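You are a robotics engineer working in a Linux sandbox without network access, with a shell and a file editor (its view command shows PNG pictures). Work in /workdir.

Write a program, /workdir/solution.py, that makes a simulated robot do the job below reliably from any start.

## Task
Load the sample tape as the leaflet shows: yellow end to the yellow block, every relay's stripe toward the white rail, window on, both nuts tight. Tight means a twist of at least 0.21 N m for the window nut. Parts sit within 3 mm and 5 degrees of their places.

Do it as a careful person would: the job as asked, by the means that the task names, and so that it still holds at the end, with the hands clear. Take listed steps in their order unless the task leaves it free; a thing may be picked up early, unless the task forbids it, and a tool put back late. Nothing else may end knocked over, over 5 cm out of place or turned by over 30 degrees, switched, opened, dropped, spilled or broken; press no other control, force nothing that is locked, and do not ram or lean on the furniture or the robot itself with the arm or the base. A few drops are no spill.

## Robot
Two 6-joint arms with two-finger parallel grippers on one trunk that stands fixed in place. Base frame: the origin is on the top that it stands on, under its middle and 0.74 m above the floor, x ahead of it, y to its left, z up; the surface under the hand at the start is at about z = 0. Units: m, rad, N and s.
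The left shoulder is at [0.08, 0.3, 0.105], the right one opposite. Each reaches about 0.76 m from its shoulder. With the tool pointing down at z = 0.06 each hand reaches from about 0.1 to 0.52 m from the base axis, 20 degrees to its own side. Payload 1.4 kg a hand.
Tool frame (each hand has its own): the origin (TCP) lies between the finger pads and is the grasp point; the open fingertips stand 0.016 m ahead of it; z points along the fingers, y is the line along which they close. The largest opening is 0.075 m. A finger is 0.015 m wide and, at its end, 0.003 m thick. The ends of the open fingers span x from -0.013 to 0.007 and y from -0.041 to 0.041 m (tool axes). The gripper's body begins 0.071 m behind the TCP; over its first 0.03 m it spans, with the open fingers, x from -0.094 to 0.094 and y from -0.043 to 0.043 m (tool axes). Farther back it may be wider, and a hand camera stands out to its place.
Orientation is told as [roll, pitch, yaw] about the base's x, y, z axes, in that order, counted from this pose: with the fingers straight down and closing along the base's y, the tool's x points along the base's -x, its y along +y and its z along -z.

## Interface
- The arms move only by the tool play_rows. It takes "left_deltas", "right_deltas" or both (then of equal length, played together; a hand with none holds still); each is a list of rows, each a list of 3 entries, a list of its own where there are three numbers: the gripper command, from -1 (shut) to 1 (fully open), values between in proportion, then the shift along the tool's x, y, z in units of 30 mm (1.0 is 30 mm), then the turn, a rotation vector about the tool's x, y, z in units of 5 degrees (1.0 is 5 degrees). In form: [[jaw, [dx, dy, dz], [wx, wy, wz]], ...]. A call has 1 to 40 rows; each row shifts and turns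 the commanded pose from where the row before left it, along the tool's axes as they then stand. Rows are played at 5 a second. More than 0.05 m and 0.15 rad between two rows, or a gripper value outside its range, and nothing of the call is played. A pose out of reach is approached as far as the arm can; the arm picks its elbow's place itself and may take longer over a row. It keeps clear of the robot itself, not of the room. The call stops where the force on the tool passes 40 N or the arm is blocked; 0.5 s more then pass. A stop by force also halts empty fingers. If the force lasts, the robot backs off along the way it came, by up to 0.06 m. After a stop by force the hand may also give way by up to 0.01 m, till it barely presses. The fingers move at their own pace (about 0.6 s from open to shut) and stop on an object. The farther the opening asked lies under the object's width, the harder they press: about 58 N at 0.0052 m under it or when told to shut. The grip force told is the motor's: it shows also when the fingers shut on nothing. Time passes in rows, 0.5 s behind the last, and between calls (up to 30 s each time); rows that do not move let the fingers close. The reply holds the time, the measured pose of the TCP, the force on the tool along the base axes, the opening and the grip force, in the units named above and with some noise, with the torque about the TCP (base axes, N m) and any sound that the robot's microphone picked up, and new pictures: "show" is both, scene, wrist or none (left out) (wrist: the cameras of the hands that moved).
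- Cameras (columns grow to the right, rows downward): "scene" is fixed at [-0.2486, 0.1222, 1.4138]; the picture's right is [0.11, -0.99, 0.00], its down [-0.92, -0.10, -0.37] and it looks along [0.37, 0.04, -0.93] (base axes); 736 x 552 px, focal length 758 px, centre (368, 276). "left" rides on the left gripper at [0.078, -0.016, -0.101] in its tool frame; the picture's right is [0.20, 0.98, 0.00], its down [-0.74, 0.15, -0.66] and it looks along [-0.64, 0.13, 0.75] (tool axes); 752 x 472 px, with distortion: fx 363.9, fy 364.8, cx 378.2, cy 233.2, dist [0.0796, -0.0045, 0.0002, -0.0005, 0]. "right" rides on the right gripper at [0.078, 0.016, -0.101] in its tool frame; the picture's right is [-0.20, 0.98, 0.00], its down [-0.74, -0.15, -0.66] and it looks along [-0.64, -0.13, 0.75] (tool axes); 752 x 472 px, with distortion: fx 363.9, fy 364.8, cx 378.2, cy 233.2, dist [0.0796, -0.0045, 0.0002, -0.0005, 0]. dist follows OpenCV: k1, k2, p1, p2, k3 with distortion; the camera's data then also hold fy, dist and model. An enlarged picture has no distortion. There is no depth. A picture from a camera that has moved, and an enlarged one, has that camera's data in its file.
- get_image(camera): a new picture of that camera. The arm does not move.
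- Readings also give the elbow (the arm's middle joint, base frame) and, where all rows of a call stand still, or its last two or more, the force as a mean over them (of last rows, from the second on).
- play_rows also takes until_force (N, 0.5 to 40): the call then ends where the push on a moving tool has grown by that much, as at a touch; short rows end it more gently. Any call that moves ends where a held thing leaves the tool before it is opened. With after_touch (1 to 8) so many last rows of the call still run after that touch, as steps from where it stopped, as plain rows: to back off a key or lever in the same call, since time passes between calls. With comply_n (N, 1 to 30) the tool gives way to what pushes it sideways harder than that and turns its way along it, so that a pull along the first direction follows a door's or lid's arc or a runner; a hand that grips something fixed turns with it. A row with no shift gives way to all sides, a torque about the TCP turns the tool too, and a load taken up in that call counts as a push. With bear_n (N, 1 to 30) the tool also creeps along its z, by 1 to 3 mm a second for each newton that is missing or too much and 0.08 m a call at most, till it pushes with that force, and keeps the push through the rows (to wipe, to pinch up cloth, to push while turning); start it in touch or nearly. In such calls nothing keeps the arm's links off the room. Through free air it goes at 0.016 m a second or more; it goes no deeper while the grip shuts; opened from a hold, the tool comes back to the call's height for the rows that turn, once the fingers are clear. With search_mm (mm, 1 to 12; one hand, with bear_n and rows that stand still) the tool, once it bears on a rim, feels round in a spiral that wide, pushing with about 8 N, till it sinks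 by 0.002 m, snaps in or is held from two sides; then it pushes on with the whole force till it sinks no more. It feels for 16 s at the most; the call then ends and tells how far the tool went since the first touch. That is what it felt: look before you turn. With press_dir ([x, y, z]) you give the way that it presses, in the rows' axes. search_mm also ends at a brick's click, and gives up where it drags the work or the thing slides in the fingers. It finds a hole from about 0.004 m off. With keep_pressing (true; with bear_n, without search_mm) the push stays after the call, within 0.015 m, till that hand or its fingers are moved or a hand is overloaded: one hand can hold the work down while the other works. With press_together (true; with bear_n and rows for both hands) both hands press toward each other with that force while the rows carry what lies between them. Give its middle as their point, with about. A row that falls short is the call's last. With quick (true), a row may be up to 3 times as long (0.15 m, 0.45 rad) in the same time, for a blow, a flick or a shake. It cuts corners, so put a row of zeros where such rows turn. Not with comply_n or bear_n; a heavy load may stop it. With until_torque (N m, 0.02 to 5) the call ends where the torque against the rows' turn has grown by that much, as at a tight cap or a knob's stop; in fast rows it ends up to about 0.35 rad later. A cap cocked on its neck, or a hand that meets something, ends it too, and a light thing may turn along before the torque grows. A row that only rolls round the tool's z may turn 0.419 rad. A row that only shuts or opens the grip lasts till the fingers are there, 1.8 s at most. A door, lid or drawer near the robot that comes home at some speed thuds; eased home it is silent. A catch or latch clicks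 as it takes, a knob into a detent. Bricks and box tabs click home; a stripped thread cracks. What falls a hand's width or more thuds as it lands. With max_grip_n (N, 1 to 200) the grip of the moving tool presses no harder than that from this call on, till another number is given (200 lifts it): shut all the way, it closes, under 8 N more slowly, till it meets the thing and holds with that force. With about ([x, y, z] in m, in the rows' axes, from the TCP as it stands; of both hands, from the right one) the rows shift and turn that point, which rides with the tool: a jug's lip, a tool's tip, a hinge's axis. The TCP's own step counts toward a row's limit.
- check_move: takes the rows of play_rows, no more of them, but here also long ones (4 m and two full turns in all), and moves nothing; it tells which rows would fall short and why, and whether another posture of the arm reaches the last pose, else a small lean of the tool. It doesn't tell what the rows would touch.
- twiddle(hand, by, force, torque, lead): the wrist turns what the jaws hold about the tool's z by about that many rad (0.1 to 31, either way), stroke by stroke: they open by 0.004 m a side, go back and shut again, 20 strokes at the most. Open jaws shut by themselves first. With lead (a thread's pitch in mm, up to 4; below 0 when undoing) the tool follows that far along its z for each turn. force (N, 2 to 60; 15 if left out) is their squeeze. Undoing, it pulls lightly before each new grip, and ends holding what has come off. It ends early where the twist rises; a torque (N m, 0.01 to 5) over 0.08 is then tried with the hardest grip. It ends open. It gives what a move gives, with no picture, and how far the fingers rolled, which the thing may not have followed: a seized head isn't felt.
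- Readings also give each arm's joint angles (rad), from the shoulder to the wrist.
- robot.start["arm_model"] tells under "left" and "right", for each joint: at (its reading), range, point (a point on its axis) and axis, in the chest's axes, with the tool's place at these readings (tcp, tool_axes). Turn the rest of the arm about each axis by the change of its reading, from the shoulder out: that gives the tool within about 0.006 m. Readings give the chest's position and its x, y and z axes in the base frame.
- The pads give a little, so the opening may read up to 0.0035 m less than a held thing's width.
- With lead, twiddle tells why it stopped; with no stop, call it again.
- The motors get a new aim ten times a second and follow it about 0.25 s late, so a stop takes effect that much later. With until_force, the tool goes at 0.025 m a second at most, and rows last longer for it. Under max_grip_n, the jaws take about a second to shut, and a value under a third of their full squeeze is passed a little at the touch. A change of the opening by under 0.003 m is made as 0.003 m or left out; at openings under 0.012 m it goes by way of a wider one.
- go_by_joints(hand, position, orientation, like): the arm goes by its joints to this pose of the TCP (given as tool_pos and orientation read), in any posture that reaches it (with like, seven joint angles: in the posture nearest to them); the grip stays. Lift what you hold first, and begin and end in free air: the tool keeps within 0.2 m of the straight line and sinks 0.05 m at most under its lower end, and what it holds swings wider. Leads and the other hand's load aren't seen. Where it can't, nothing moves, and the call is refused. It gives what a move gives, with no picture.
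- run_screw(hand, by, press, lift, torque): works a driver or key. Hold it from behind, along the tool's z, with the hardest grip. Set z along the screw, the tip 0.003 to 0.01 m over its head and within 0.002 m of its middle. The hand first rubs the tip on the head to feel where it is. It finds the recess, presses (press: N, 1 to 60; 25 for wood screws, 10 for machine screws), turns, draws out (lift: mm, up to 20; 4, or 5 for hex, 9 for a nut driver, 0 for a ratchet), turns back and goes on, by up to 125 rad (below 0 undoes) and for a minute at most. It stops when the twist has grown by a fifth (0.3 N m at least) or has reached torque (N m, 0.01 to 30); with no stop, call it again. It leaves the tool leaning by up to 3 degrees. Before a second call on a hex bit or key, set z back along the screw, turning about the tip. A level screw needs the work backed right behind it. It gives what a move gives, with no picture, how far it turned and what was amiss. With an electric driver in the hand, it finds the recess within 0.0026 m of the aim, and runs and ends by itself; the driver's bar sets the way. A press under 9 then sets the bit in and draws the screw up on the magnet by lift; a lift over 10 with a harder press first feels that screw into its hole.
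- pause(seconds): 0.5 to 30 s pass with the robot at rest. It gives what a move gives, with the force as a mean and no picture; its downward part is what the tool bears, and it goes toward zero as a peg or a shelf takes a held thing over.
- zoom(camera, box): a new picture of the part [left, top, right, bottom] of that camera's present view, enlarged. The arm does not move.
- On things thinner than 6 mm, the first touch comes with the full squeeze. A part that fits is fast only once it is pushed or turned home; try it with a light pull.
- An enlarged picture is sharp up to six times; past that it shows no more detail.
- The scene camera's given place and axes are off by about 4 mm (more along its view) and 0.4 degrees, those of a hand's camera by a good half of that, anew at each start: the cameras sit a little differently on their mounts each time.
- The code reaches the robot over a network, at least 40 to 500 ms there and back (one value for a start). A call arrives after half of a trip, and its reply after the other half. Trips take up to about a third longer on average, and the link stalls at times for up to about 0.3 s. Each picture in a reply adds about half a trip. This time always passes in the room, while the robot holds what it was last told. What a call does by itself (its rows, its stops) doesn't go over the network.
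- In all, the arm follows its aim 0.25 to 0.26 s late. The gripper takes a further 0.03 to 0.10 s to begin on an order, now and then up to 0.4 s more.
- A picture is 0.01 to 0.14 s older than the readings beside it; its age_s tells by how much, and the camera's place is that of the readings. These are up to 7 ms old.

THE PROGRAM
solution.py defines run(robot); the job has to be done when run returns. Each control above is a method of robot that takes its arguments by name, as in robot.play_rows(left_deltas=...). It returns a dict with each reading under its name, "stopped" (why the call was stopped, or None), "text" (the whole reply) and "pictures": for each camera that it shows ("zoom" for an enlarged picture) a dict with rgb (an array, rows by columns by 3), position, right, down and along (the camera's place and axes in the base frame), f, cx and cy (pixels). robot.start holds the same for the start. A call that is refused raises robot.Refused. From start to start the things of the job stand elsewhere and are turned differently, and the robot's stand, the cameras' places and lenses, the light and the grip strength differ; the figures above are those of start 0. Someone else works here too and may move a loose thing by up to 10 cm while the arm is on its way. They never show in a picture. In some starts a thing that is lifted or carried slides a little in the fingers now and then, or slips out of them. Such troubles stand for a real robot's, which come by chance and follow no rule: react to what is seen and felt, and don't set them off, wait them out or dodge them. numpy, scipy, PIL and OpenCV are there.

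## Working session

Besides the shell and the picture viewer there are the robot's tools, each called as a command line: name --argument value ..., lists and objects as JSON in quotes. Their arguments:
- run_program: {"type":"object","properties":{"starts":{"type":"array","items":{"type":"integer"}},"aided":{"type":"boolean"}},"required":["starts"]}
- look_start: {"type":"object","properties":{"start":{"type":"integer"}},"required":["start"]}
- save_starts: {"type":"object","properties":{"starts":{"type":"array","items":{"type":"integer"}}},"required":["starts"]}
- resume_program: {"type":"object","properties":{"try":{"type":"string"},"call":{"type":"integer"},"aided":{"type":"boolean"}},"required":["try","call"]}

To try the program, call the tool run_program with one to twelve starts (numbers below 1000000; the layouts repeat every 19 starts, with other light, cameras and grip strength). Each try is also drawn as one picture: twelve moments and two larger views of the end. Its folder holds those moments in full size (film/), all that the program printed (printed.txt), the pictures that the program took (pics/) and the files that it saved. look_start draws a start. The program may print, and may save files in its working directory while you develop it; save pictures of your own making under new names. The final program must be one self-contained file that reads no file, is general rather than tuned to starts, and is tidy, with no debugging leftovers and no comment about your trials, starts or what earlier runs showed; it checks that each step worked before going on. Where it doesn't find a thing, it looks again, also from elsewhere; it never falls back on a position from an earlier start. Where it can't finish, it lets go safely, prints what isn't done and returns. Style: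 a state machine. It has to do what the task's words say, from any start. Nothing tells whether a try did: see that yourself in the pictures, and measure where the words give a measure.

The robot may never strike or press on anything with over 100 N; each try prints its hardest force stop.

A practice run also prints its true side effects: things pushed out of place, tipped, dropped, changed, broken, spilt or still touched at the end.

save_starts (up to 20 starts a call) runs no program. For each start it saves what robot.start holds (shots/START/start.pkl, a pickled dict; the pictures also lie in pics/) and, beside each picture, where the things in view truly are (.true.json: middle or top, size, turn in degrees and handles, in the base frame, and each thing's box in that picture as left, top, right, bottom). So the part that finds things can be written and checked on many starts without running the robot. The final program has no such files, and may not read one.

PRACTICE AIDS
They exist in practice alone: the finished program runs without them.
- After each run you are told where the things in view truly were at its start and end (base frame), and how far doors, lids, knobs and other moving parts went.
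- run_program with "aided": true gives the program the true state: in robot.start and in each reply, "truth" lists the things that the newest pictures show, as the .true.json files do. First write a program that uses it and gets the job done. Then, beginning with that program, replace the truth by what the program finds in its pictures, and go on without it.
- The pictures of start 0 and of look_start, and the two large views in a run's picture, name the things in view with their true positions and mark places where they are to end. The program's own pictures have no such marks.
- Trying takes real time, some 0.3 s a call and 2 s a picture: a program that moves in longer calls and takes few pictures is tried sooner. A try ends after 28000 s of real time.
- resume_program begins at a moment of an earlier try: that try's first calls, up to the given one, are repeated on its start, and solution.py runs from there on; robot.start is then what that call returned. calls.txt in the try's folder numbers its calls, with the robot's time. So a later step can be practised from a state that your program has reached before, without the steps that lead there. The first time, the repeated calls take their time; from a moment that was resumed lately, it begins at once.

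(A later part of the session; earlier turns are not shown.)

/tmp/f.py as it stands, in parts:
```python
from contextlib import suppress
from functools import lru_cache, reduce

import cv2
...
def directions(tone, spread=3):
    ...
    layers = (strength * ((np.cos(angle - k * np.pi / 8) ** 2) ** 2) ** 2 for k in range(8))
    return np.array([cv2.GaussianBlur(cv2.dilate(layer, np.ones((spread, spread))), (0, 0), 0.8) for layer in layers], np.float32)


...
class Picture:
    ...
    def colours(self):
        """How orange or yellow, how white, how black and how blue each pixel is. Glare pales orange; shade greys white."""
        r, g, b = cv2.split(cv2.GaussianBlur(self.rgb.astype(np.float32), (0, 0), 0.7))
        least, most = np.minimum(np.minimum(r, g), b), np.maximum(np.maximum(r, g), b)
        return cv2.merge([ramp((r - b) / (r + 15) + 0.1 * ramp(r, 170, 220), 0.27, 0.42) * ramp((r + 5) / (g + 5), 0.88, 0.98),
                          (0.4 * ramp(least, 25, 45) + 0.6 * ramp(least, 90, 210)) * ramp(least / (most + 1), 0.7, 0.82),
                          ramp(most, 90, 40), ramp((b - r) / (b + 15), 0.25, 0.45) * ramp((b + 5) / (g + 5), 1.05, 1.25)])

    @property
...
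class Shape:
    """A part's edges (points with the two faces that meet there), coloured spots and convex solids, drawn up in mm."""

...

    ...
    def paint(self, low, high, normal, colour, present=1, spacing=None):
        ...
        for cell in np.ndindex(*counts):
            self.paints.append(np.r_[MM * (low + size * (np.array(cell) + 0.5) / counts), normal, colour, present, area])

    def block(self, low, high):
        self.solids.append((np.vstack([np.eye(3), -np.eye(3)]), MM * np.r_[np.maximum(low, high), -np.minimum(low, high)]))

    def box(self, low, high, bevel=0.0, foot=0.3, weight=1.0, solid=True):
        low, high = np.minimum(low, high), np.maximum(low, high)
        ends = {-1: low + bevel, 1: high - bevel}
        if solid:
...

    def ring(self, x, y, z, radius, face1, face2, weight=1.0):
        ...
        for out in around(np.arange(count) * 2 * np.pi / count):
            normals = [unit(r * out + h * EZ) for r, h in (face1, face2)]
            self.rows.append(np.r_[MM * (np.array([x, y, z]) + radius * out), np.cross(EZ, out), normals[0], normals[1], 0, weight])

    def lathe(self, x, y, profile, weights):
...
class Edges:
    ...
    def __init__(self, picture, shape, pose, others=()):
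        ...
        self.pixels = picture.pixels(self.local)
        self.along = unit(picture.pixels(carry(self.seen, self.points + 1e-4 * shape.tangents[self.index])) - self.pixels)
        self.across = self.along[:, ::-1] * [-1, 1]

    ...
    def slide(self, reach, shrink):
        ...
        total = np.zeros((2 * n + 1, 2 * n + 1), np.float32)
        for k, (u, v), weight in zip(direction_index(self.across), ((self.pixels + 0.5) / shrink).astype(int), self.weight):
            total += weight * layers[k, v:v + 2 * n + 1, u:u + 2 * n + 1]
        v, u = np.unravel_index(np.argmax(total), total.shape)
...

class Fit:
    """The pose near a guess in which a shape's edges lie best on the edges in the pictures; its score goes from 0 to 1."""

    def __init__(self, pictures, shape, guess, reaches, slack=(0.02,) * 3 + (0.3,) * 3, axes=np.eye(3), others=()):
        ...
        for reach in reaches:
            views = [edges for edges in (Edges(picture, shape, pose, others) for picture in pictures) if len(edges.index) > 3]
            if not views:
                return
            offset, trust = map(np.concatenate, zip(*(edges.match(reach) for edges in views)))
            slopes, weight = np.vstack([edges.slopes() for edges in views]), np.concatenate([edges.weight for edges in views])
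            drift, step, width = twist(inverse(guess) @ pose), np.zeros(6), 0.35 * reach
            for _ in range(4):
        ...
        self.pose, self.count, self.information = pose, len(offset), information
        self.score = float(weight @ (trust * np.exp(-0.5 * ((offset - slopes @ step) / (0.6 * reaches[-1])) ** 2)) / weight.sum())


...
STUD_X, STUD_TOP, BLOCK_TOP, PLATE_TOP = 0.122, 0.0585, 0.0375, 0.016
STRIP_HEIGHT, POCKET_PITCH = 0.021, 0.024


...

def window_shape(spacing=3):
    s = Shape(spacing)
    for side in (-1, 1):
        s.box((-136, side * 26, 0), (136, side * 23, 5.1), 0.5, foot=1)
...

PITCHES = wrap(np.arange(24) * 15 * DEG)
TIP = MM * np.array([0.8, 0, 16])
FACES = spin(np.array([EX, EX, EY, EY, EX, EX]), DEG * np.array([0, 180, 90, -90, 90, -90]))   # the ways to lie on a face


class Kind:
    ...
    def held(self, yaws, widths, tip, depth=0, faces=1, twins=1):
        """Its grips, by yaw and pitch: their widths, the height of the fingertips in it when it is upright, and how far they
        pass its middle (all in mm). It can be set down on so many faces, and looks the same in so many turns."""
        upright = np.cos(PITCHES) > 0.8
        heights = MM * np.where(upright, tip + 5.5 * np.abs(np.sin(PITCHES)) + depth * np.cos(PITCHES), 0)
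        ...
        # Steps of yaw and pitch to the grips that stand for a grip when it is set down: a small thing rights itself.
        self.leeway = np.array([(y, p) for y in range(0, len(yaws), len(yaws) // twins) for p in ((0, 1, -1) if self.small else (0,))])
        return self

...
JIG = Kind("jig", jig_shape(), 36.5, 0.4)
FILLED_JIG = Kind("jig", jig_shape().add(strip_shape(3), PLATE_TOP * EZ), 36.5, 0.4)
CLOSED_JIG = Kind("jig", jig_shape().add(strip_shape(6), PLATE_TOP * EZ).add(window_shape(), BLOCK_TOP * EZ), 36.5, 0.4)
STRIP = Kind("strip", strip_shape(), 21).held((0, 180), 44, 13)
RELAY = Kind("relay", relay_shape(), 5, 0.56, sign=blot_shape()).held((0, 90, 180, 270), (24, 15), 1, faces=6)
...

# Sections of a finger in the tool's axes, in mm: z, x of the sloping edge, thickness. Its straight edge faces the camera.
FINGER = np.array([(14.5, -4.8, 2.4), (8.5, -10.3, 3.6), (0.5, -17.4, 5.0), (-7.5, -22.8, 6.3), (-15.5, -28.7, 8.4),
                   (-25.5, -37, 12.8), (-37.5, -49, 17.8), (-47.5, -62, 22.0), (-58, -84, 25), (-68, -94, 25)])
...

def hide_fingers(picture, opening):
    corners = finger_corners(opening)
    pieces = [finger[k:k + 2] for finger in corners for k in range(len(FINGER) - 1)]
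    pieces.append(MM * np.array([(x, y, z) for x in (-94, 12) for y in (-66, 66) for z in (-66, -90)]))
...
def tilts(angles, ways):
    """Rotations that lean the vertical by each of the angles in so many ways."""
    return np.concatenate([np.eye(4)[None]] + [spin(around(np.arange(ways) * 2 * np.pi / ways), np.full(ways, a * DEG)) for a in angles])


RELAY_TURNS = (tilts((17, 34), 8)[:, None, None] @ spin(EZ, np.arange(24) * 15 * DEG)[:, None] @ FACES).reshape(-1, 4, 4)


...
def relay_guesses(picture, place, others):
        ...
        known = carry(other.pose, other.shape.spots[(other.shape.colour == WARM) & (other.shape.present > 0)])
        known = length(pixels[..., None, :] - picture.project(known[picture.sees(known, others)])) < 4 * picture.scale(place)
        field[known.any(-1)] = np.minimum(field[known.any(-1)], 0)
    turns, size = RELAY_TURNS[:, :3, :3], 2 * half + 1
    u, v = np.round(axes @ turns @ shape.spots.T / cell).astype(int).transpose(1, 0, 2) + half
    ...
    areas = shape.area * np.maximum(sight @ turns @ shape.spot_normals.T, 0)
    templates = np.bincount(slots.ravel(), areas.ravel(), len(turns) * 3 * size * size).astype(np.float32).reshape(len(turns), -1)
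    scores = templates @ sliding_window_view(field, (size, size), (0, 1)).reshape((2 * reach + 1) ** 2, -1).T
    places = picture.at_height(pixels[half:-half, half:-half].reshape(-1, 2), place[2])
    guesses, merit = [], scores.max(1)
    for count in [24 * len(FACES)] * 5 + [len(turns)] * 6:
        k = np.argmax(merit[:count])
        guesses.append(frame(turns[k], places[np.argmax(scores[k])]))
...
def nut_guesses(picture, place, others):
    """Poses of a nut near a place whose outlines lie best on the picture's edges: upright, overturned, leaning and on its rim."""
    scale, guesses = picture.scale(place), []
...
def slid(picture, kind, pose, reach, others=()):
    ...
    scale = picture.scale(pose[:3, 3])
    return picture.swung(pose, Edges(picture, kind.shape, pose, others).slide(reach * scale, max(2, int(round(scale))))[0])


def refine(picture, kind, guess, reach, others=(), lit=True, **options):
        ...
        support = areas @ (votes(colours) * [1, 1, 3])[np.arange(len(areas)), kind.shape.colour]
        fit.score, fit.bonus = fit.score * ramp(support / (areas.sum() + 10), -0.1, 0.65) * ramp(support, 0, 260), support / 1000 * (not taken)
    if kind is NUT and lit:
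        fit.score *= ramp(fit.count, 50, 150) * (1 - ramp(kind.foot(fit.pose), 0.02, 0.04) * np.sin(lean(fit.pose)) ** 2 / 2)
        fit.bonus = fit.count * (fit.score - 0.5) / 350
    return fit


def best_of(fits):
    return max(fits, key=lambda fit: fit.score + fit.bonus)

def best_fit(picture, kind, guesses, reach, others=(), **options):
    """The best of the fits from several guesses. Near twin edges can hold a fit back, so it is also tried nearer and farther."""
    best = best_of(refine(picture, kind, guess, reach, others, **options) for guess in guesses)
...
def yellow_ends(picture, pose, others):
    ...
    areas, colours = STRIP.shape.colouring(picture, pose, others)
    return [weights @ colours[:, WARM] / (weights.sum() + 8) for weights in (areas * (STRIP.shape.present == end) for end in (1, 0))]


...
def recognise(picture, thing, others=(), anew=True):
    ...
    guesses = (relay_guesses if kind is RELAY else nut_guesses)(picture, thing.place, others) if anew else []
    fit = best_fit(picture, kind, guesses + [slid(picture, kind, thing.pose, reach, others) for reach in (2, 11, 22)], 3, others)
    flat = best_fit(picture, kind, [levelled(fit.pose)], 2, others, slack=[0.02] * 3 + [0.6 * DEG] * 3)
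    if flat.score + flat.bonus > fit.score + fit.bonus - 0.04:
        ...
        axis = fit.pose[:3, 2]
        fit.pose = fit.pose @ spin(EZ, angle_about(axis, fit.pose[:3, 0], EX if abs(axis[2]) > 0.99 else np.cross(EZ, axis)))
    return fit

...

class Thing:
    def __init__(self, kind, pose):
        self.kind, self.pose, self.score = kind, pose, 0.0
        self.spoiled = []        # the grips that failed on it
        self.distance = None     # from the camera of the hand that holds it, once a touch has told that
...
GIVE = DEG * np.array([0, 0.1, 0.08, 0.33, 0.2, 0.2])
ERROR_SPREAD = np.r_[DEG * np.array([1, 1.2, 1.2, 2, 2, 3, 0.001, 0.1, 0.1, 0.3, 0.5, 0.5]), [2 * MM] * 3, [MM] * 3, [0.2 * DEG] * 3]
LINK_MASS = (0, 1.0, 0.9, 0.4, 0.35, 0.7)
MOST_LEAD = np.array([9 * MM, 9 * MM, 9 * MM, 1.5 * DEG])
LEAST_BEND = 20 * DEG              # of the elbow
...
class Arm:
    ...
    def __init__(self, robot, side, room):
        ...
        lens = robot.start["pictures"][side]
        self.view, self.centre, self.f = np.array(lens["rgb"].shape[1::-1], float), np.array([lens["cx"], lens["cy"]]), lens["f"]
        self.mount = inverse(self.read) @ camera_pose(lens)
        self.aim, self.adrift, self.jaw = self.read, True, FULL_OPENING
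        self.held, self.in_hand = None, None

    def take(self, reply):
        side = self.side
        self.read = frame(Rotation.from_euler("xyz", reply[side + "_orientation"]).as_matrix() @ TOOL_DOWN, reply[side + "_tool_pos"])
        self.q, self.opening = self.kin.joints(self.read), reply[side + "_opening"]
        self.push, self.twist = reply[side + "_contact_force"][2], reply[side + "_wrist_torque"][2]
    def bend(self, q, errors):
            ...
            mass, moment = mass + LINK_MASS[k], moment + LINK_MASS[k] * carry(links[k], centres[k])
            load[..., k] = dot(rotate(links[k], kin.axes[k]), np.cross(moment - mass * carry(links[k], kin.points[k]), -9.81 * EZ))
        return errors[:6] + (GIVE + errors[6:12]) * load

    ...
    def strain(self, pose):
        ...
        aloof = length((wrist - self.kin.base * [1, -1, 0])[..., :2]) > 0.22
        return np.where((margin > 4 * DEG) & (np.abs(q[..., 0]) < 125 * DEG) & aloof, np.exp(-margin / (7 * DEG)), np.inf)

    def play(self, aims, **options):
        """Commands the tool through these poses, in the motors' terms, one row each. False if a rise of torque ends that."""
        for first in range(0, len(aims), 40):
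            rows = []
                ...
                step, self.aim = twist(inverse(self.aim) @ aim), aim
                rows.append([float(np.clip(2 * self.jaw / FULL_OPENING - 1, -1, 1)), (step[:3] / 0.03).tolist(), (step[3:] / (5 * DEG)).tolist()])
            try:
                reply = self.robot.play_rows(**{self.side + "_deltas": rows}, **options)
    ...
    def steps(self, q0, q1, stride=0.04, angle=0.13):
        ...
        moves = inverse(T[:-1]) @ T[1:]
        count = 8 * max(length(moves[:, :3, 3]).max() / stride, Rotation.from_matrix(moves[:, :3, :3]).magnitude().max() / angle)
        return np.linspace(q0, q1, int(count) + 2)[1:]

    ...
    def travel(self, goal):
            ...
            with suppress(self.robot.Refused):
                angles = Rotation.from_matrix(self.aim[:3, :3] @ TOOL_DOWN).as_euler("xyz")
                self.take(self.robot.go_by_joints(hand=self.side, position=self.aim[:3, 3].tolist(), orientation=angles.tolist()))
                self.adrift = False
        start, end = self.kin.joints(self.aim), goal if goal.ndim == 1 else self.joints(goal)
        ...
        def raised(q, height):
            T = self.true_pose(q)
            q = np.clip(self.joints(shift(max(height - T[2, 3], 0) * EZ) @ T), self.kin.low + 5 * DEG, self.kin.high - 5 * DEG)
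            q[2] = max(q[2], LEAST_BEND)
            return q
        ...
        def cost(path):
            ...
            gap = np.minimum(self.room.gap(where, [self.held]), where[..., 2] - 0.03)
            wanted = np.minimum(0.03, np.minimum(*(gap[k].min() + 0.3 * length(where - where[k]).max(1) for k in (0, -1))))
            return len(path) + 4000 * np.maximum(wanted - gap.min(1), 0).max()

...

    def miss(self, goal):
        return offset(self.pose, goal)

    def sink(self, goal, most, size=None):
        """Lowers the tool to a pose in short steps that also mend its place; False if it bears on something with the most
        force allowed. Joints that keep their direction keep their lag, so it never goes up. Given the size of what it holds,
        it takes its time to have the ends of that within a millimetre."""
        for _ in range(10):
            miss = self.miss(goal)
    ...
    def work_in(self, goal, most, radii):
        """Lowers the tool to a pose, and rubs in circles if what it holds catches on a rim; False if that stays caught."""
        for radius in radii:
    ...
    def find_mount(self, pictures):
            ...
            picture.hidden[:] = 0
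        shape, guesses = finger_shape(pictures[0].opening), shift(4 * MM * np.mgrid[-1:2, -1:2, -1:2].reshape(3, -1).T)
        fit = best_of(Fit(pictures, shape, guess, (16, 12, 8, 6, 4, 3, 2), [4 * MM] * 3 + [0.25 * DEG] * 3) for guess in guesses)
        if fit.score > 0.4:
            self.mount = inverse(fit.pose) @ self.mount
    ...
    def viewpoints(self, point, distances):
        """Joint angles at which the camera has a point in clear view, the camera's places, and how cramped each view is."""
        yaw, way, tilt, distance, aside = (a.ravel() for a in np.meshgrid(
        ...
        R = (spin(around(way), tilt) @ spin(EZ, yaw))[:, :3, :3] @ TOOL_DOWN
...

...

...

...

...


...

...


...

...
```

```bash
cd /workdir/src; for f in kin vis parts hand rec arm plan hunt job; do awk -v f=$f '!/^ *LOG\(/ && length>120 {print f":"NR":"length}' $f.py; done | tr '\n' ' '; cat ../tmp/ed.py; cat ../tmp/resume.py; ls ../old; df -h /workdir | tail -1
```

```text
vis:30:130 vis:58:123 vis:61:127 vis:62:121 vis:63:122 vis:135:121 vis:138:123 vis:165:132 vis:235:122 vis:263:124 vis:270:123 vis:277:126 vis:281:126 vis:289:130 parts:124:122 parts:139:125 parts:149:135 hand:5:122 rec:7:137 rec:10:121 rec:29:125 rec:35:130 rec:47:130 rec:59:123 rec:76:143 rec:78:125 rec:88:129 rec:97:133 rec:118:129 rec:124:125 arm:47:133 arm:66:129 arm:73:134 arm:86:131 arm:108:122 arm:111:125 arm:116:146 arm:134:129 arm:155:130 arm:162:127 arm:173:123 arm:198:122 arm:199:125 arm:212:123 arm:256:129 arm:264:124 arm:266:132 arm:271:125 arm:294:143 arm:295:123 arm:298:148 plan:15:129 plan:54:131 plan:70:121 plan:76:128 plan:104:128 hunt:13:133 hunt:42:129 hunt:45:126 hunt:71:138 hunt:92:126 hunt:95:123 hunt:106:125 hunt:111:129 hunt:118:132 job:20:131 job:64:121 job:74:130 job:84:133 job:88:134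 job:123:125 job:127:126 job:155:124 job:158:143 job:192:125 job:221:124 job:225:124 job:230:123 job:264:127 job:352:127 job:374:123 job:414:128 job:424:132 job:494:132 def sub(f,a,b):
    f='/workdir/src/'+f; s=open(f).read(); assert s.count(a)==1,(f,a,s.count(a)); open(f,'w').write(s.replace(a,b))
"""python tmp/resume.py RUN_START CALL STATE [newstate] : appends the snapshot taken at that state to solution.py"""
from show import *
run=rundir(sys.argv[1])
for name,kw,r in load(run):
    if name=='note' and kw['what']=='snapshot' and kw['call']==int(sys.argv[2]) and kw['name']==sys.argv[3]:
        open('/workdir/solution.py','a').write('\nRESUME = (%r, %r)\n'%(sys.argv[-1],kw['text'])); print('ok',run); break
else: print('none')
kin_scalar.py
src_ctx3
src_ctx4
src_ctx5
src_ctx6
src_ctx7
src_ctx8
src_ctx9a
/dev/vda        252G   13G   69G  16% /
```

```bash
cd /workdir/tmp; cat > tidy1.py <<'EOF'
from ed import sub

# ---- kin.py
sub('kin.py', '''from contextlib import suppress
from functools import lru_cache, reduce
''', '''"""Loads the sample tape as the leaflet shows: the strip, eight relays, the window and two nuts, in that order.

The job is a state machine (see `State` and `Job` at the end):

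    SURVEY -> GAUGE -> TAKE_STOCK -> CHOOSE -> INSPECT -> APPROACH -> GRASP -> BRING -> INSERT -> CHOOSE -> CHECK ...
    GRASP -> SET_DOWN -> INSPECT     when a part has to be turned over or handed to the other arm by way of the table
    CHECK -> TIGHTEN -> CHECK        for a nut
    SEARCH, SEEK_JIG                 when a thing is not where it was seen
    RECOVER, PUT_ASIDE               when a step goes wrong

Things are found by fitting the edges of their shapes to the pictures of the hands' cameras. Since the arms' readings
are some millimetres and degrees off, each arm is first gauged against the jig, and a held part is steered to its seat
by pictures that show both.
"""
from contextlib import suppress
from enum import Enum, auto
from functools import lru_cache, reduce
''')

# ---- vis.py
sub('vis.py', '''    return np.array([cv2.GaussianBlur(cv2.dilate(layer, np.ones((spread, spread))), (0, 0), 0.8) for layer in layers], np.float32)
''', '''    widened = (cv2.dilate(layer, np.ones((spread, spread))) for layer in layers)
    return np.array([cv2.GaussianBlur(layer, (0, 0), 0.8) for layer in widened], np.float32)
''')
sub('vis.py', '''"""How orange or yellow, how white, how black and how blue each pixel is. Glare pales orange; shade greys white."""''',
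 '''"""How orange or yellow, white, black and blue each pixel is. Glare pales orange; shade greys white."""''')
sub('vis.py', '''        return cv2.merge([ramp((r - b) / (r + 15) + 0.1 * ramp(r, 170, 220), 0.27, 0.42) * ramp((r + 5) / (g + 5), 0.88, 0.98),
                          (0.4 * ramp(least, 25, 45) + 0.6 * ramp(least, 90, 210)) * ramp(least / (most + 1), 0.7, 0.82),
                          ramp(most, 90, 40), ramp((b - r) / (b + 15), 0.25, 0.45) * ramp((b + 5) / (g + 5), 1.05, 1.25)])
''', '''        warm = ramp((r - b) / (r + 15) + 0.1 * ramp(r, 170, 220), 0.27, 0.42) * ramp((r + 5) / (g + 5), 0.88, 0.98)
        pale = (0.4 * ramp(least, 25, 45) + 0.6 * ramp(least, 90, 210)) * ramp(least / (most + 1), 0.7, 0.82)
        blue = ramp((b - r) / (b + 15), 0.25, 0.45) * ramp((b + 5) / (g + 5), 1.05, 1.25)
        return cv2.merge([warm, pale, ramp(most, 90, 40), blue])
''')
sub('vis.py', '''"""A part's edges (points with the two faces that meet there), coloured spots and convex solids, drawn up in mm."""''',
 '''"""A part's edges (points with the two faces that meet there), coloured spots and convex solids, drawn in mm."""''')
sub('vis.py', '''            self.paints.append(np.r_[MM * (low + size * (np.array(cell) + 0.5) / counts), normal, colour, present, area])
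''', '''            middle = low + size * (np.array(cell) + 0.5) / counts
            self.paints.append(np.r_[MM * middle, normal, colour, present, area])
''')
sub('vis.py', '''        self.solids.append((np.vstack([np.eye(3), -np.eye(3)]), MM * np.r_[np.maximum(low, high), -np.minimum(low, high)]))
''', '''        offsets = MM * np.r_[np.maximum(low, high), -np.minimum(low, high)]
        self.solids.append((np.vstack([np.eye(3), -np.eye(3)]), offsets))
''')
sub('vis.py', '''    def box(self, low, high, bevel=0.0, foot=0.3, weight=1.0, solid=True):
''', '''    def box(self, low, high, bevel=0.0, foot=0.3, weight=1.0, solid=True):
        """A box between two corners; its lower edges count with the share `foot` of the weight."""
''')
sub('vis.py', '''            normals = [unit(r * out + h * EZ) for r, h in (face1, face2)]
            self.rows.append(np.r_[MM * (np.array([x, y, z]) + radius * out), np.cross(EZ, out), normals[0], normals[1], 0, weight])
''', '''            n1, n2 = (unit(r * out + h * EZ) for r, h in (face1, face2))
            self.rows.append(np.r_[MM * (np.array([x, y, z]) + radius * out), np.cross(EZ, out), n1, n2, 0, weight])
''')
sub('vis.py', '''        self.along = unit(picture.pixels(carry(self.seen, self.points + 1e-4 * shape.tangents[self.index])) - self.pixels)
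''', '''        ahead = carry(self.seen, self.points + 1e-4 * shape.tangents[self.index])
        self.along = unit(picture.pixels(ahead) - self.pixels)
''')
sub('vis.py', '''        for k, (u, v), weight in zip(direction_index(self.across), ((self.pixels + 0.5) / shrink).astype(int), self.weight):
''', '''        cells = ((self.pixels + 0.5) / shrink).astype(int)
        for k, (u, v), weight in zip(direction_index(self.across), cells, self.weight):
''')
sub('vis.py', '''    """The pose near a guess in which a shape's edges lie best on the edges in the pictures; its score goes from 0 to 1."""
''', '''    """The pose near a guess in which a shape's edges lie best on the edges in the pictures, with a score from 0 to 1.
    The edges are sought within each of the reaches in turn; the slack is how far the guess may be off."""
''')
sub('vis.py', '''            views = [edges for edges in (Edges(picture, shape, pose, others) for picture in pictures) if len(edges.index) > 3]
''', '''            views = [Edges(picture, shape, pose, others) for picture in pictures]
            views = [edges for edges in views if len(edges.index) > 3]
''')
sub('vis.py', '''            slopes, weight = np.vstack([edges.slopes() for edges in views]), np.concatenate([edges.weight for edges in views])
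''', '''            slopes = np.vstack([edges.slopes() for edges in views])
            weight = np.concatenate([edges.weight for edges in views])
''')
sub('vis.py', '''        self.score = float(weight @ (trust * np.exp(-0.5 * ((offset - slopes @ step) / (0.6 * reaches[-1])) ** 2)) / weight.sum())
''', '''        closeness = np.exp(-0.5 * ((offset - slopes @ step) / (0.6 * reaches[-1])) ** 2)
        self.score = float(weight @ (trust * closeness) / weight.sum())
''')

# ---- parts.py
sub('parts.py', '''FACES = spin(np.array([EX, EX, EY, EY, EX, EX]), DEG * np.array([0, 180, 90, -90, 90, -90]))   # the ways to lie on a face
''', '''FACES = spin(np.array([EX, EX, EY, EY, EX, EX]), DEG * np.array([0, 180, 90, -90, 90, -90]))   # ways to lie flat
''')
sub('parts.py', '''        """Its grips, by yaw and pitch: their widths, the height of the fingertips in it when it is upright, and how far they
        pass its middle (all in mm). It can be set down on so many faces, and looks the same in so many turns."""
''', '''        """Gives it grips, by yaw and pitch: their widths, the height of the fingertips in it when it is upright, and
        how far they pass its middle (all in mm). It can lie on so many faces, and looks the same in so many turns."""
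''')
sub('parts.py', '''        self.leeway = np.array([(y, p) for y in range(0, len(yaws), len(yaws) // twins) for p in ((0, 1, -1) if self.small else (0,))])
''', '''        pitches = (0, 1, -1) if self.small else (0,)
        self.leeway = np.array([(y, p) for y in range(0, len(yaws), len(yaws) // twins) for p in pitches])
''')
sub('parts.py', '''STRIP_HEIGHT, POCKET_PITCH = 0.021, 0.024
''', '''POCKET_PITCH = 0.024
''')
sub('parts.py', '''def window_shape(spacing=3):
''', '''def window_shape(spacing=3):
    """x along its length, z = 0 under its frame; the knob stands in the middle."""
''')
sub('parts.py', '''PITCHES = wrap(np.arange(24) * 15 * DEG)
TIP = MM * np.array([0.8, 0, 16])
''', '''PITCHES = wrap(np.arange(24) * 15 * DEG)     # of a grip, about the line along which the fingers close
TIP = MM * np.array([0.8, 0, 16])            # of the fingers, in the tool's axes
''')
sub('parts.py', '''FILLED_JIG = Kind("jig", jig_shape().add(strip_shape(3), PLATE_TOP * EZ), 36.5, 0.4)
CLOSED_JIG = Kind("jig", jig_shape().add(strip_shape(6), PLATE_TOP * EZ).add(window_shape(), BLOCK_TOP * EZ), 36.5, 0.4)
''', '''FILLED_JIG = Kind("jig", jig_shape().add(strip_shape(3), PLATE_TOP * EZ), 36.5, 0.4)
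CLOSED_JIG = Kind("jig", jig_shape().add(strip_shape(6), PLATE_TOP * EZ).add(window_shape(), BLOCK_TOP * EZ), 36.5, 0.4)
''')

# ---- hand.py
sub('hand.py', '''# Sections of a finger in the tool's axes, in mm: z, x of the sloping edge, thickness. Its straight edge faces the camera.
''', '''# Sections of a finger in the tool's axes, in mm: z, x of the sloping edge, thickness. The other edge faces the camera.
''')
sub('hand.py', '''def hide_fingers(picture, opening):
''', '''def hide_fingers(picture, opening):
    """Marks what the fingers and the hand's body cover in a picture of the hand's own camera."""
''')

# ---- rec.py
sub('rec.py', '''    return np.concatenate([np.eye(4)[None]] + [spin(around(np.arange(ways) * 2 * np.pi / ways), np.full(ways, a * DEG)) for a in angles])


RELAY_TURNS = (tilts((17, 34), 8)[:, None, None] @ spin(EZ, np.arange(24) * 15 * DEG)[:, None] @ FACES).reshape(-1, 4, 4)
''', '''    axes = around(np.arange(ways) * 2 * np.pi / ways)
    return np.concatenate([np.eye(4)[None]] + [spin(axes, np.full(ways, angle * DEG)) for angle in angles])


YAWS = spin(EZ, np.arange(24) * 15 * DEG)
RELAY_TURNS = (tilts((17, 34), 8)[:, None, None] @ YAWS[:, None] @ FACES).reshape(-1, 4, 4)
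''')
sub('rec.py', '''        known = length(pixels[..., None, :] - picture.project(known[picture.sees(known, others)])) < 4 * picture.scale(place)
        field[known.any(-1)] = np.minimum(field[known.any(-1)], 0)
''', '''        known = picture.project(known[picture.sees(known, others)])
        taken = (length(pixels[..., None, :] - known) < 4 * picture.scale(place)).any(-1)
        field[taken] = np.minimum(field[taken], 0)
''')
sub('rec.py', '''    templates = np.bincount(slots.ravel(), areas.ravel(), len(turns) * 3 * size * size).astype(np.float32).reshape(len(turns), -1)
    scores = templates @ sliding_window_view(field, (size, size), (0, 1)).reshape((2 * reach + 1) ** 2, -1).T
''', '''    templates = np.bincount(slots.ravel(), areas.ravel(), len(turns) * 3 * size * size).astype(np.float32)
    patches = sliding_window_view(field, (size, size), (0, 1)).reshape((2 * reach + 1) ** 2, -1)
    scores = templates.reshape(len(turns), -1) @ patches.T
''')
sub('rec.py', '''    for count in [24 * len(FACES)] * 5 + [len(turns)] * 6:
''', '''    for count in [len(YAWS) * len(FACES)] * 5 + [len(turns)] * 6:
''')
sub('rec.py', '''"""Poses of a nut near a place whose outlines lie best on the picture's edges: upright, overturned, leaning and on its rim."""''',
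 '''"""Poses of a nut near a place that suit the picture's edges: upright, overturned, leaning and on its rim."""''')
sub('rec.py', '''    return picture.swung(pose, Edges(picture, kind.shape, pose, others).slide(reach * scale, max(2, int(round(scale))))[0])
''', '''    step, _ = Edges(picture, kind.shape, pose, others).slide(reach * scale, max(2, int(round(scale))))
    return picture.swung(pose, step)
''')
sub('rec.py', '''        fit.score, fit.bonus = fit.score * ramp(support / (areas.sum() + 10), -0.1, 0.65) * ramp(support, 0, 260), support / 1000 * (not taken)
''', '''        fit.score = fit.score * ramp(support / (areas.sum() + 10), -0.1, 0.65) * ramp(support, 0, 260)
        fit.bonus = support / 1000 * (not taken)
''')
sub('rec.py', '''        fit.score *= ramp(fit.count, 50, 150) * (1 - ramp(kind.foot(fit.pose), 0.02, 0.04) * np.sin(lean(fit.pose)) ** 2 / 2)
''', '''        teetering = ramp(kind.foot(fit.pose), 0.02, 0.04) * np.sin(lean(fit.pose)) ** 2
        fit.score *= ramp(fit.count, 50, 150) * (1 - teetering / 2)
''')
sub('rec.py', '''"""The best of the fits from several guesses. Near twin edges can hold a fit back, so it is also tried nearer and farther."""''',
 '''"""The best fit from several guesses. Twin edges can hold a fit back, so it is also tried nearer and farther."""''')
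sub('rec.py', '''    return [weights @ colours[:, WARM] / (weights.sum() + 8) for weights in (areas * (STRIP.shape.present == end) for end in (1, 0))]
''', '''    ends = (areas * (STRIP.shape.present == end) for end in (1, 0))
    return [weights @ colours[:, WARM] / (weights.sum() + 8) for weights in ends]
''')
sub('rec.py', '''    fit = best_fit(picture, kind, guesses + [slid(picture, kind, thing.pose, reach, others) for reach in (2, 11, 22)], 3, others)
''', '''    guesses += [slid(picture, kind, thing.pose, reach, others) for reach in (2, 11, 22)]
    fit = best_fit(picture, kind, guesses, 3, others)
''')
sub('rec.py', '''        fit.pose = fit.pose @ spin(EZ, angle_about(axis, fit.pose[:3, 0], EX if abs(axis[2]) > 0.99 else np.cross(EZ, axis)))
''', '''        level = EX if abs(axis[2]) > 0.99 else np.cross(EZ, axis)
        fit.pose = fit.pose @ spin(EZ, angle_about(axis, fit.pose[:3, 0], level))
''')

# ---- arm.py
sub('arm.py', '''class Thing:
    def __init__''', '''class Thing:
    """One thing of a kind, and where it is believed to be."""

    def __init__''')
sub('arm.py', '''ERROR_SPREAD = np.r_[DEG * np.array([1, 1.2, 1.2, 2, 2, 3, 0.001, 0.1, 0.1, 0.3, 0.5, 0.5]), [2 * MM] * 3, [MM] * 3, [0.2 * DEG] * 3]
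''', '''ERROR_SPREAD = np.r_[DEG * np.array([1, 1.2, 1.2, 2, 2, 3, 0.001, 0.1, 0.1, 0.3, 0.5, 0.5]),
                     [2 * MM] * 3, [MM] * 3, [0.2 * DEG] * 3]
''')
sub('arm.py', '''        self.view, self.centre, self.f = np.array(lens["rgb"].shape[1::-1], float), np.array([lens["cx"], lens["cy"]]), lens["f"]
        self.mount = inverse(self.read) @ camera_pose(lens)
        self.aim, self.adrift, self.jaw = self.read, True, FULL_OPENING
        self.held, self.in_hand = None, None

    def take(self, reply):
        side = self.side
        self.read = frame(Rotation.from_euler("xyz", reply[side + "_orientation"]).as_matrix() @ TOOL_DOWN, reply[side + "_tool_pos"])
''', '''        self.view = np.array(lens["rgb"].shape[1::-1], float)
        self.centre, self.f = np.array([lens["cx"], lens["cy"]]), lens["f"]
        self.mount = inverse(self.read) @ camera_pose(lens)
        self.aim, self.jaw = self.read, FULL_OPENING   # what the motors were last told
        self.adrift = True                             # after a stop that is not known exactly
        self.held, self.in_hand = None, None

    def take(self, reply):
        """Takes this arm's readings from a reply."""
        side = self.side
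        turn = Rotation.from_euler("xyz", reply[side + "_orientation"]).as_matrix()
        self.read = frame(turn @ TOOL_DOWN, reply[side + "_tool_pos"])
''')
sub('arm.py', '''            load[..., k] = dot(rotate(links[k], kin.axes[k]), np.cross(moment - mass * carry(links[k], kin.points[k]), -9.81 * EZ))
''', '''            torque = np.cross(moment - mass * carry(links[k], kin.points[k]), -9.81 * EZ)
            load[..., k] = dot(rotate(links[k], kin.axes[k]), torque)
''')
sub('arm.py', '''        return np.where((margin > 4 * DEG) & (np.abs(q[..., 0]) < 125 * DEG) & aloof, np.exp(-margin / (7 * DEG)), np.inf)
''', '''        fine = (margin > 4 * DEG) & (np.abs(q[..., 0]) < 125 * DEG) & aloof
        return np.where(fine, np.exp(-margin / (7 * DEG)), np.inf)
''')
sub('arm.py', '''        """Commands the tool through these poses, in the motors' terms, one row each. False if a rise of torque ends that."""
        for first''', '''        """Commands the tool through poses in the motors' terms, one row each. False if a rise of torque ends that."""
        jaw = float(np.clip(2 * self.jaw / FULL_OPENING - 1, -1, 1))
        for first''')
sub('arm.py', '''                rows.append([float(np.clip(2 * self.jaw / FULL_OPENING - 1, -1, 1)), (step[:3] / 0.03).tolist(), (step[3:] / (5 * DEG)).tolist()])
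''', '''                rows.append([jaw, (step[:3] / 0.03).tolist(), (step[3:] / (5 * DEG)).tolist()])
''')
sub('arm.py', '''        count = 8 * max(length(moves[:, :3, 3]).max() / stride, Rotation.from_matrix(moves[:, :3, :3]).magnitude().max() / angle)
''', '''        turns = Rotation.from_matrix(moves[:, :3, :3]).magnitude()
        count = 8 * max(length(moves[:, :3, 3]).max() / stride, turns.max() / angle)
''')
sub('arm.py', '''                angles = Rotation.from_matrix(self.aim[:3, :3] @ TOOL_DOWN).as_euler("xyz")
                self.take(self.robot.go_by_joints(hand=self.side, position=self.aim[:3, 3].tolist(), orientation=angles.tolist()))
''', '''                angles = Rotation.from_matrix(self.aim[:3, :3] @ TOOL_DOWN).as_euler("xyz").tolist()
                self.take(self.robot.go_by_joints(hand=self.side, position=self.aim[:3, 3].tolist(), orientation=angles))
''')
sub('arm.py', '''            q = np.clip(self.joints(shift(max(height - T[2, 3], 0) * EZ) @ T), self.kin.low + 5 * DEG, self.kin.high - 5 * DEG)
''', '''            q = self.joints(shift(max(height - T[2, 3], 0) * EZ) @ T)
            q = np.clip(q, self.kin.low + 5 * DEG, self.kin.high - 5 * DEG)
''')
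sub('arm.py', '''            wanted = np.minimum(0.03, np.minimum(*(gap[k].min() + 0.3 * length(where - where[k]).max(1) for k in (0, -1))))
''', '''            from_ends = (gap[k].min() + 0.3 * length(where - where[k]).max(1) for k in (0, -1))
            wanted = np.minimum(0.03, np.minimum(*from_ends))
''')
sub('arm.py', '''        """Lowers the tool to a pose in short steps that also mend its place; False if it bears on something with the most
        force allowed. Joints that keep their direction keep their lag, so it never goes up. Given the size of what it holds,
        it takes its time to have the ends of that within a millimetre."""
''', '''        """Lowers the tool to a pose in short steps that also mend its place; False if it bears on something with the
        most force allowed. Joints that keep their direction keep their lag, so it never goes up. Given the size of
        what it holds, it takes its time to have the ends of that within a millimetre."""
''')
sub('arm.py', '''"""Lowers the tool to a pose, and rubs in circles if what it holds catches on a rim; False if that stays caught."""''',
 '''"""Lowers the tool to a pose, and rubs in circles if what it holds catches on a rim; False if it stays there."""''')
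sub('arm.py', '''        shape, guesses = finger_shape(pictures[0].opening), shift(4 * MM * np.mgrid[-1:2, -1:2, -1:2].reshape(3, -1).T)
        fit = best_of(Fit(pictures, shape, guess, (16, 12, 8, 6, 4, 3, 2), [4 * MM] * 3 + [0.25 * DEG] * 3) for guess in guesses)
''', '''        shape, slack = finger_shape(pictures[0].opening), [4 * MM] * 3 + [0.25 * DEG] * 3
        guesses = shift(4 * MM * np.mgrid[-1:2, -1:2, -1:2].reshape(3, -1).T)
        fit = best_of(Fit(pictures, shape, guess, (16, 12, 8, 6, 4, 3, 2), slack) for guess in guesses)
''')
sub('arm.py', '''        """Joint angles at which the camera has a point in clear view, the camera's places, and how cramped each view is."""
        yaw, way, tilt, distance, aside = (a.ravel() for a in np.meshgrid(
            np.arange(0, 360, 20) * DEG, np.arange(0, 360, 45) * DEG, np.array([0, 14, 28, 42]) * DEG, distances, (0, -0.45, 0.45)))
        R = (spin(around(way), tilt) @ spin(EZ, yaw))[:, :3, :3] @ TOOL_DOWN
        T = frame(R, point - rotate(R, carry(self.mount, distance[:, None] * unit(np.outer(aside, EX) + [0, -0.3, 1]))))
''', '''        """Joint angles at which the camera has a point in clear view, the camera's places, and how cramped they are."""
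        yaws, ways, leans = np.arange(0, 360, 20) * DEG, np.arange(0, 360, 45) * DEG, np.array([0, 14, 28, 42]) * DEG
        yaw, way, tilt, distance, aside = map(np.ravel, np.meshgrid(yaws, ways, leans, distances, (0, -0.45, 0.45)))
        R = (spin(around(way), tilt) @ spin(EZ, yaw))[:, :3, :3] @ TOOL_DOWN
        T = frame(R, point - rotate(R, carry(self.mount, distance[:, None] * unit(np.outer(aside, EX) + [0, -0.3, 1]))))
''')
sub('arm.py', '''        eyes, spare, lowest = carry(T, self.mount[:3, 3]), self.spare(T), carry(T[:, None], self.outline()[0])[..., 2].min(1)
''', '''        eyes, spare = carry(T, self.mount[:3, 3]), self.spare(T)
        lowest = carry(T[:, None], self.outline()[0])[..., 2].min(1)
''')
sub('arm.py', '''                off[mine] = inverse(jig_pose(x)) @ arm.true_pose(q[mine], ERROR_SPREAD * x[k * count:(k + 1) * count]) @ arm.mount @ seen[mine]
        off = np.einsum("nij,nj->ni", whiten, np.hstack([off[:, :3, 3], Rotation.from_matrix(off[:, :3, :3]).as_rotvec()]))
''', '''                off[mine] = inverse(jig_pose(x)) @ arm.true_pose(q[mine], errors(x, k)) @ arm.mount @ seen[mine]
        off = np.hstack([off[:, :3, 3], Rotation.from_matrix(off[:, :3, :3]).as_rotvec()])
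        off = np.einsum("nij,nj->ni", whiten, off)
''')
sub('arm.py', '''    def misfit(x):
''', '''    def errors(x, k):
        return ERROR_SPREAD * x[k * count:(k + 1) * count]

    def misfit(x):
''')
sub('arm.py', '''    x = least_squares(misfit, np.r_[np.concatenate([arm.errors / ERROR_SPREAD for arm in arms]), jig.place[:2], heading(jig.pose)], x_scale="jac").x
    for k, arm in enumerate(arms):
        arm.errors = ERROR_SPREAD * x[k * count:(k + 1) * count]
''', '''    x = np.r_[np.concatenate([arm.errors / ERROR_SPREAD for arm in arms]), jig.place[:2], heading(jig.pose)]
    x = least_squares(misfit, x, x_scale="jac").x
    for k, arm in enumerate(arms):
        arm.errors = errors(x, k)
''')
sub('arm.py', '''    def miss(self, goal):
        return''', '''    def miss(self, goal):
        """The shift and the yaw from the tool to a pose."""
        return''')

# ---- plan.py
sub('plan.py', '''    cost = np.where((tilt < 52 * DEG) & (np.abs(T[..., 2, 1]) < 0.6), kind.awkward + 0.8 * tilt ** 2 + T[..., 2, 1] ** 2, np.inf)
''', '''    roll = T[..., 2, 1]
    cost = np.where((tilt < 52 * DEG) & (np.abs(roll) < 0.6), kind.awkward + 0.8 * tilt ** 2 + roll ** 2, np.inf)
''')
sub('plan.py', '''            putting = HOP + reduce(np.minimum, (np.roll(holding, (-dy, -dp), (2, 3)) + TIPPED * abs(dp) for dy, dp in kind.leeway))
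''', '''            ways = (np.roll(holding, (-dy, -dp), (2, 3)) + TIPPED * abs(dp) for dy, dp in kind.leeway)
            putting = HOP + reduce(np.minimum, ways)
''')
sub('plan.py', '''    """A part's place in the jig or in the part of another seat. The part meets that from `entry` above its place, and is
    let go `release` above it. A large part becomes one with the jig, which is then of the kind `whole`."""
''', '''    """A part's place in the jig or in the part of another seat. The part meets that from `entry` above its place, and
    is let go `release` above it. A large part becomes one with the jig, which is then of the kind `whole`."""
''')
sub('plan.py', '''        self.rubs = MM * np.array([3.5] if kind is RELAY else [4, 6, 8])   # wide circles on a pocket's rim would drag the strip
''', '''        self.rubs = MM * np.array([3.5] if kind is RELAY else [4, 6, 8])   # wide circles would drag the strip along
''')
sub('plan.py', '''    relays = [Seat("relay %d" % (k + 1), RELAY, strip, ((k - 3.5) * POCKET_PITCH, 0, 0.0105), 0.0195, 0.0118) for k in range(8)]
''', '''    relays = [Seat("relay %d" % (k + 1), RELAY, strip, ((k - 3.5) * POCKET_PITCH, 0, 0.0105), 0.0195, 0.0118)
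              for k in range(8)]
''')

# ---- hunt.py
sub('hunt.py', '''AHEAD = np.array([0.3, 0, 0])       # the middle''', '''AHEAD = np.array([0.3, 0, 0])      # the middle''')
sub('hunt.py', '''    return tuple(slice(max(index.min(initial=10 ** 6) - border, 0), index.max(initial=0) + border + 1) for index in np.nonzero(mask))
''', '''    return tuple(slice(max(index.min(initial=10 ** 6) - border, 0), index.max(initial=0) + border + 1)
                 for index in np.nonzero(mask))
''')
sub('hunt.py', '''    weights = np.r_[np.minimum(shape.weight[rim], 1) / len(rim), 0.3 * (shape.present - 0.5) / members[field]].astype(np.float32)
''', '''    weights = np.float32(np.r_[np.minimum(shape.weight[rim], 1) / len(rim), 0.3 * (shape.present - 0.5) / members[field]])
''')
sub('hunt.py', '''    layers = np.pad(top_view(pictures, grid + (middle + kind.top) * EZ, others), ((0, 0), (border, border), (border, border)))
''', '''    layers = top_view(pictures, grid + (middle + kind.top) * EZ, others)
    layers = np.pad(layers, ((0, 0), (border, border), (border, border)))
''')
sub('hunt.py', '''        fit = best_fit(picture, kind, [slid(picture, kind, guess @ spin(EZ, a * DEG), 50, others) for a in (-6, -3, 0, 3, 6)], 10, others)
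''', '''        guesses = [slid(picture, kind, guess @ spin(EZ, a * DEG), 50, others) for a in (-6, -3, 0, 3, 6)]
        fit = best_fit(picture, kind, guesses, 10, others)
''')
sub('hunt.py', '''            return fit


def spot''', '''            return fit
    return None


def spot''')
sub('hunt.py', '''def find_leaflet(pictures, others):
    fits = [Fit(pictures, LEAFLET.shape, pose, (20, 14, 10, 7, 5), (0.02, 0.02, MM, 0.2 * DEG, 0.2 * DEG, 0.1), others=others)
''', '''def find_leaflet(pictures, others):
    """The leaflet in a list, which is empty if the pictures do not show it."""
    slack = (0.02, 0.02, MM, 0.2 * DEG, 0.2 * DEG, 0.1)
    fits = [Fit(pictures, LEAFLET.shape, pose, (20, 14, 10, 7, 5), slack, others=others)
''')
sub('hunt.py', '''    return [Thing(LEAFLET, fit.pose) for fit in sorted(fits, key=lambda fit: fit.score)[-1:] if fit.score > LEAFLET.belief]
''', '''    fits.sort(key=lambda fit: fit.score)
    return [Thing(LEAFLET, fit.pose) for fit in fits[-1:] if fit.score > LEAFLET.belief]
''')
sub('hunt.py', '''        guesses += [(score - 0.1, pose) for score, pose in hunt(pictures, kind, BLOCK_TOP, room.things, count // 2, covered)]
''', '''        on_top = hunt(pictures, kind, BLOCK_TOP, room.things, count // 2, covered)
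        guesses += [(score - 0.1, pose) for score, pose in on_top]
''')
sub('hunt.py', '''        fit = recognise(picture, thing, picture.hiding(carry(thing.pose, 1.5 * kind.hull + 0.01 * unit(kind.hull)), room.things))
''', '''        halo = carry(thing.pose, 1.5 * kind.hull + 0.01 * unit(kind.hull))
        fit = recognise(picture, thing, picture.hiding(halo, room.things))
''')
sub('hunt.py', '''        views = sorted(pictures, key=lambda picture: length(picture.eye - thing.place) - 2 * picture.sees(hull, room.things).mean())
''', '''        views = sorted(pictures, key=lambda p: length(p.eye - thing.place) - 2 * p.sees(hull, room.things).mean())
''')
EOF
cp -r ../src ../old/src_ctx10a; python tidy1.py; grep -n "STRIP_HEIGHT" ../src/*.py ../tmp/*.py | head; cd ../src;  for f in kin vis parts hand rec arm plan hunt; do awk -v f=$f '!/^ *LOG\(/ && length>120 {print f":"NR":"length": "$0}' $f.py; done
```

```text
../tmp/_lib.py:447:STRIP_HEIGHT, POCKET_PITCH = 0.021, 0.024
../tmp/tidy1.py:97:sub('parts.py', '''STRIP_HEIGHT, POCKET_PITCH = 0.021, 0.024
arm:166:121:                 self.take(self.robot.go_by_joints(hand=self.side, position=self.aim[:3, 3].tolist(), orientation=angles))
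hunt:43:122:     weights = np.float32(np.r_[np.minimum(shape.weight[rim], 1) / len(rim), 0.3 * (shape.present - 0.5) / members[field]])
```

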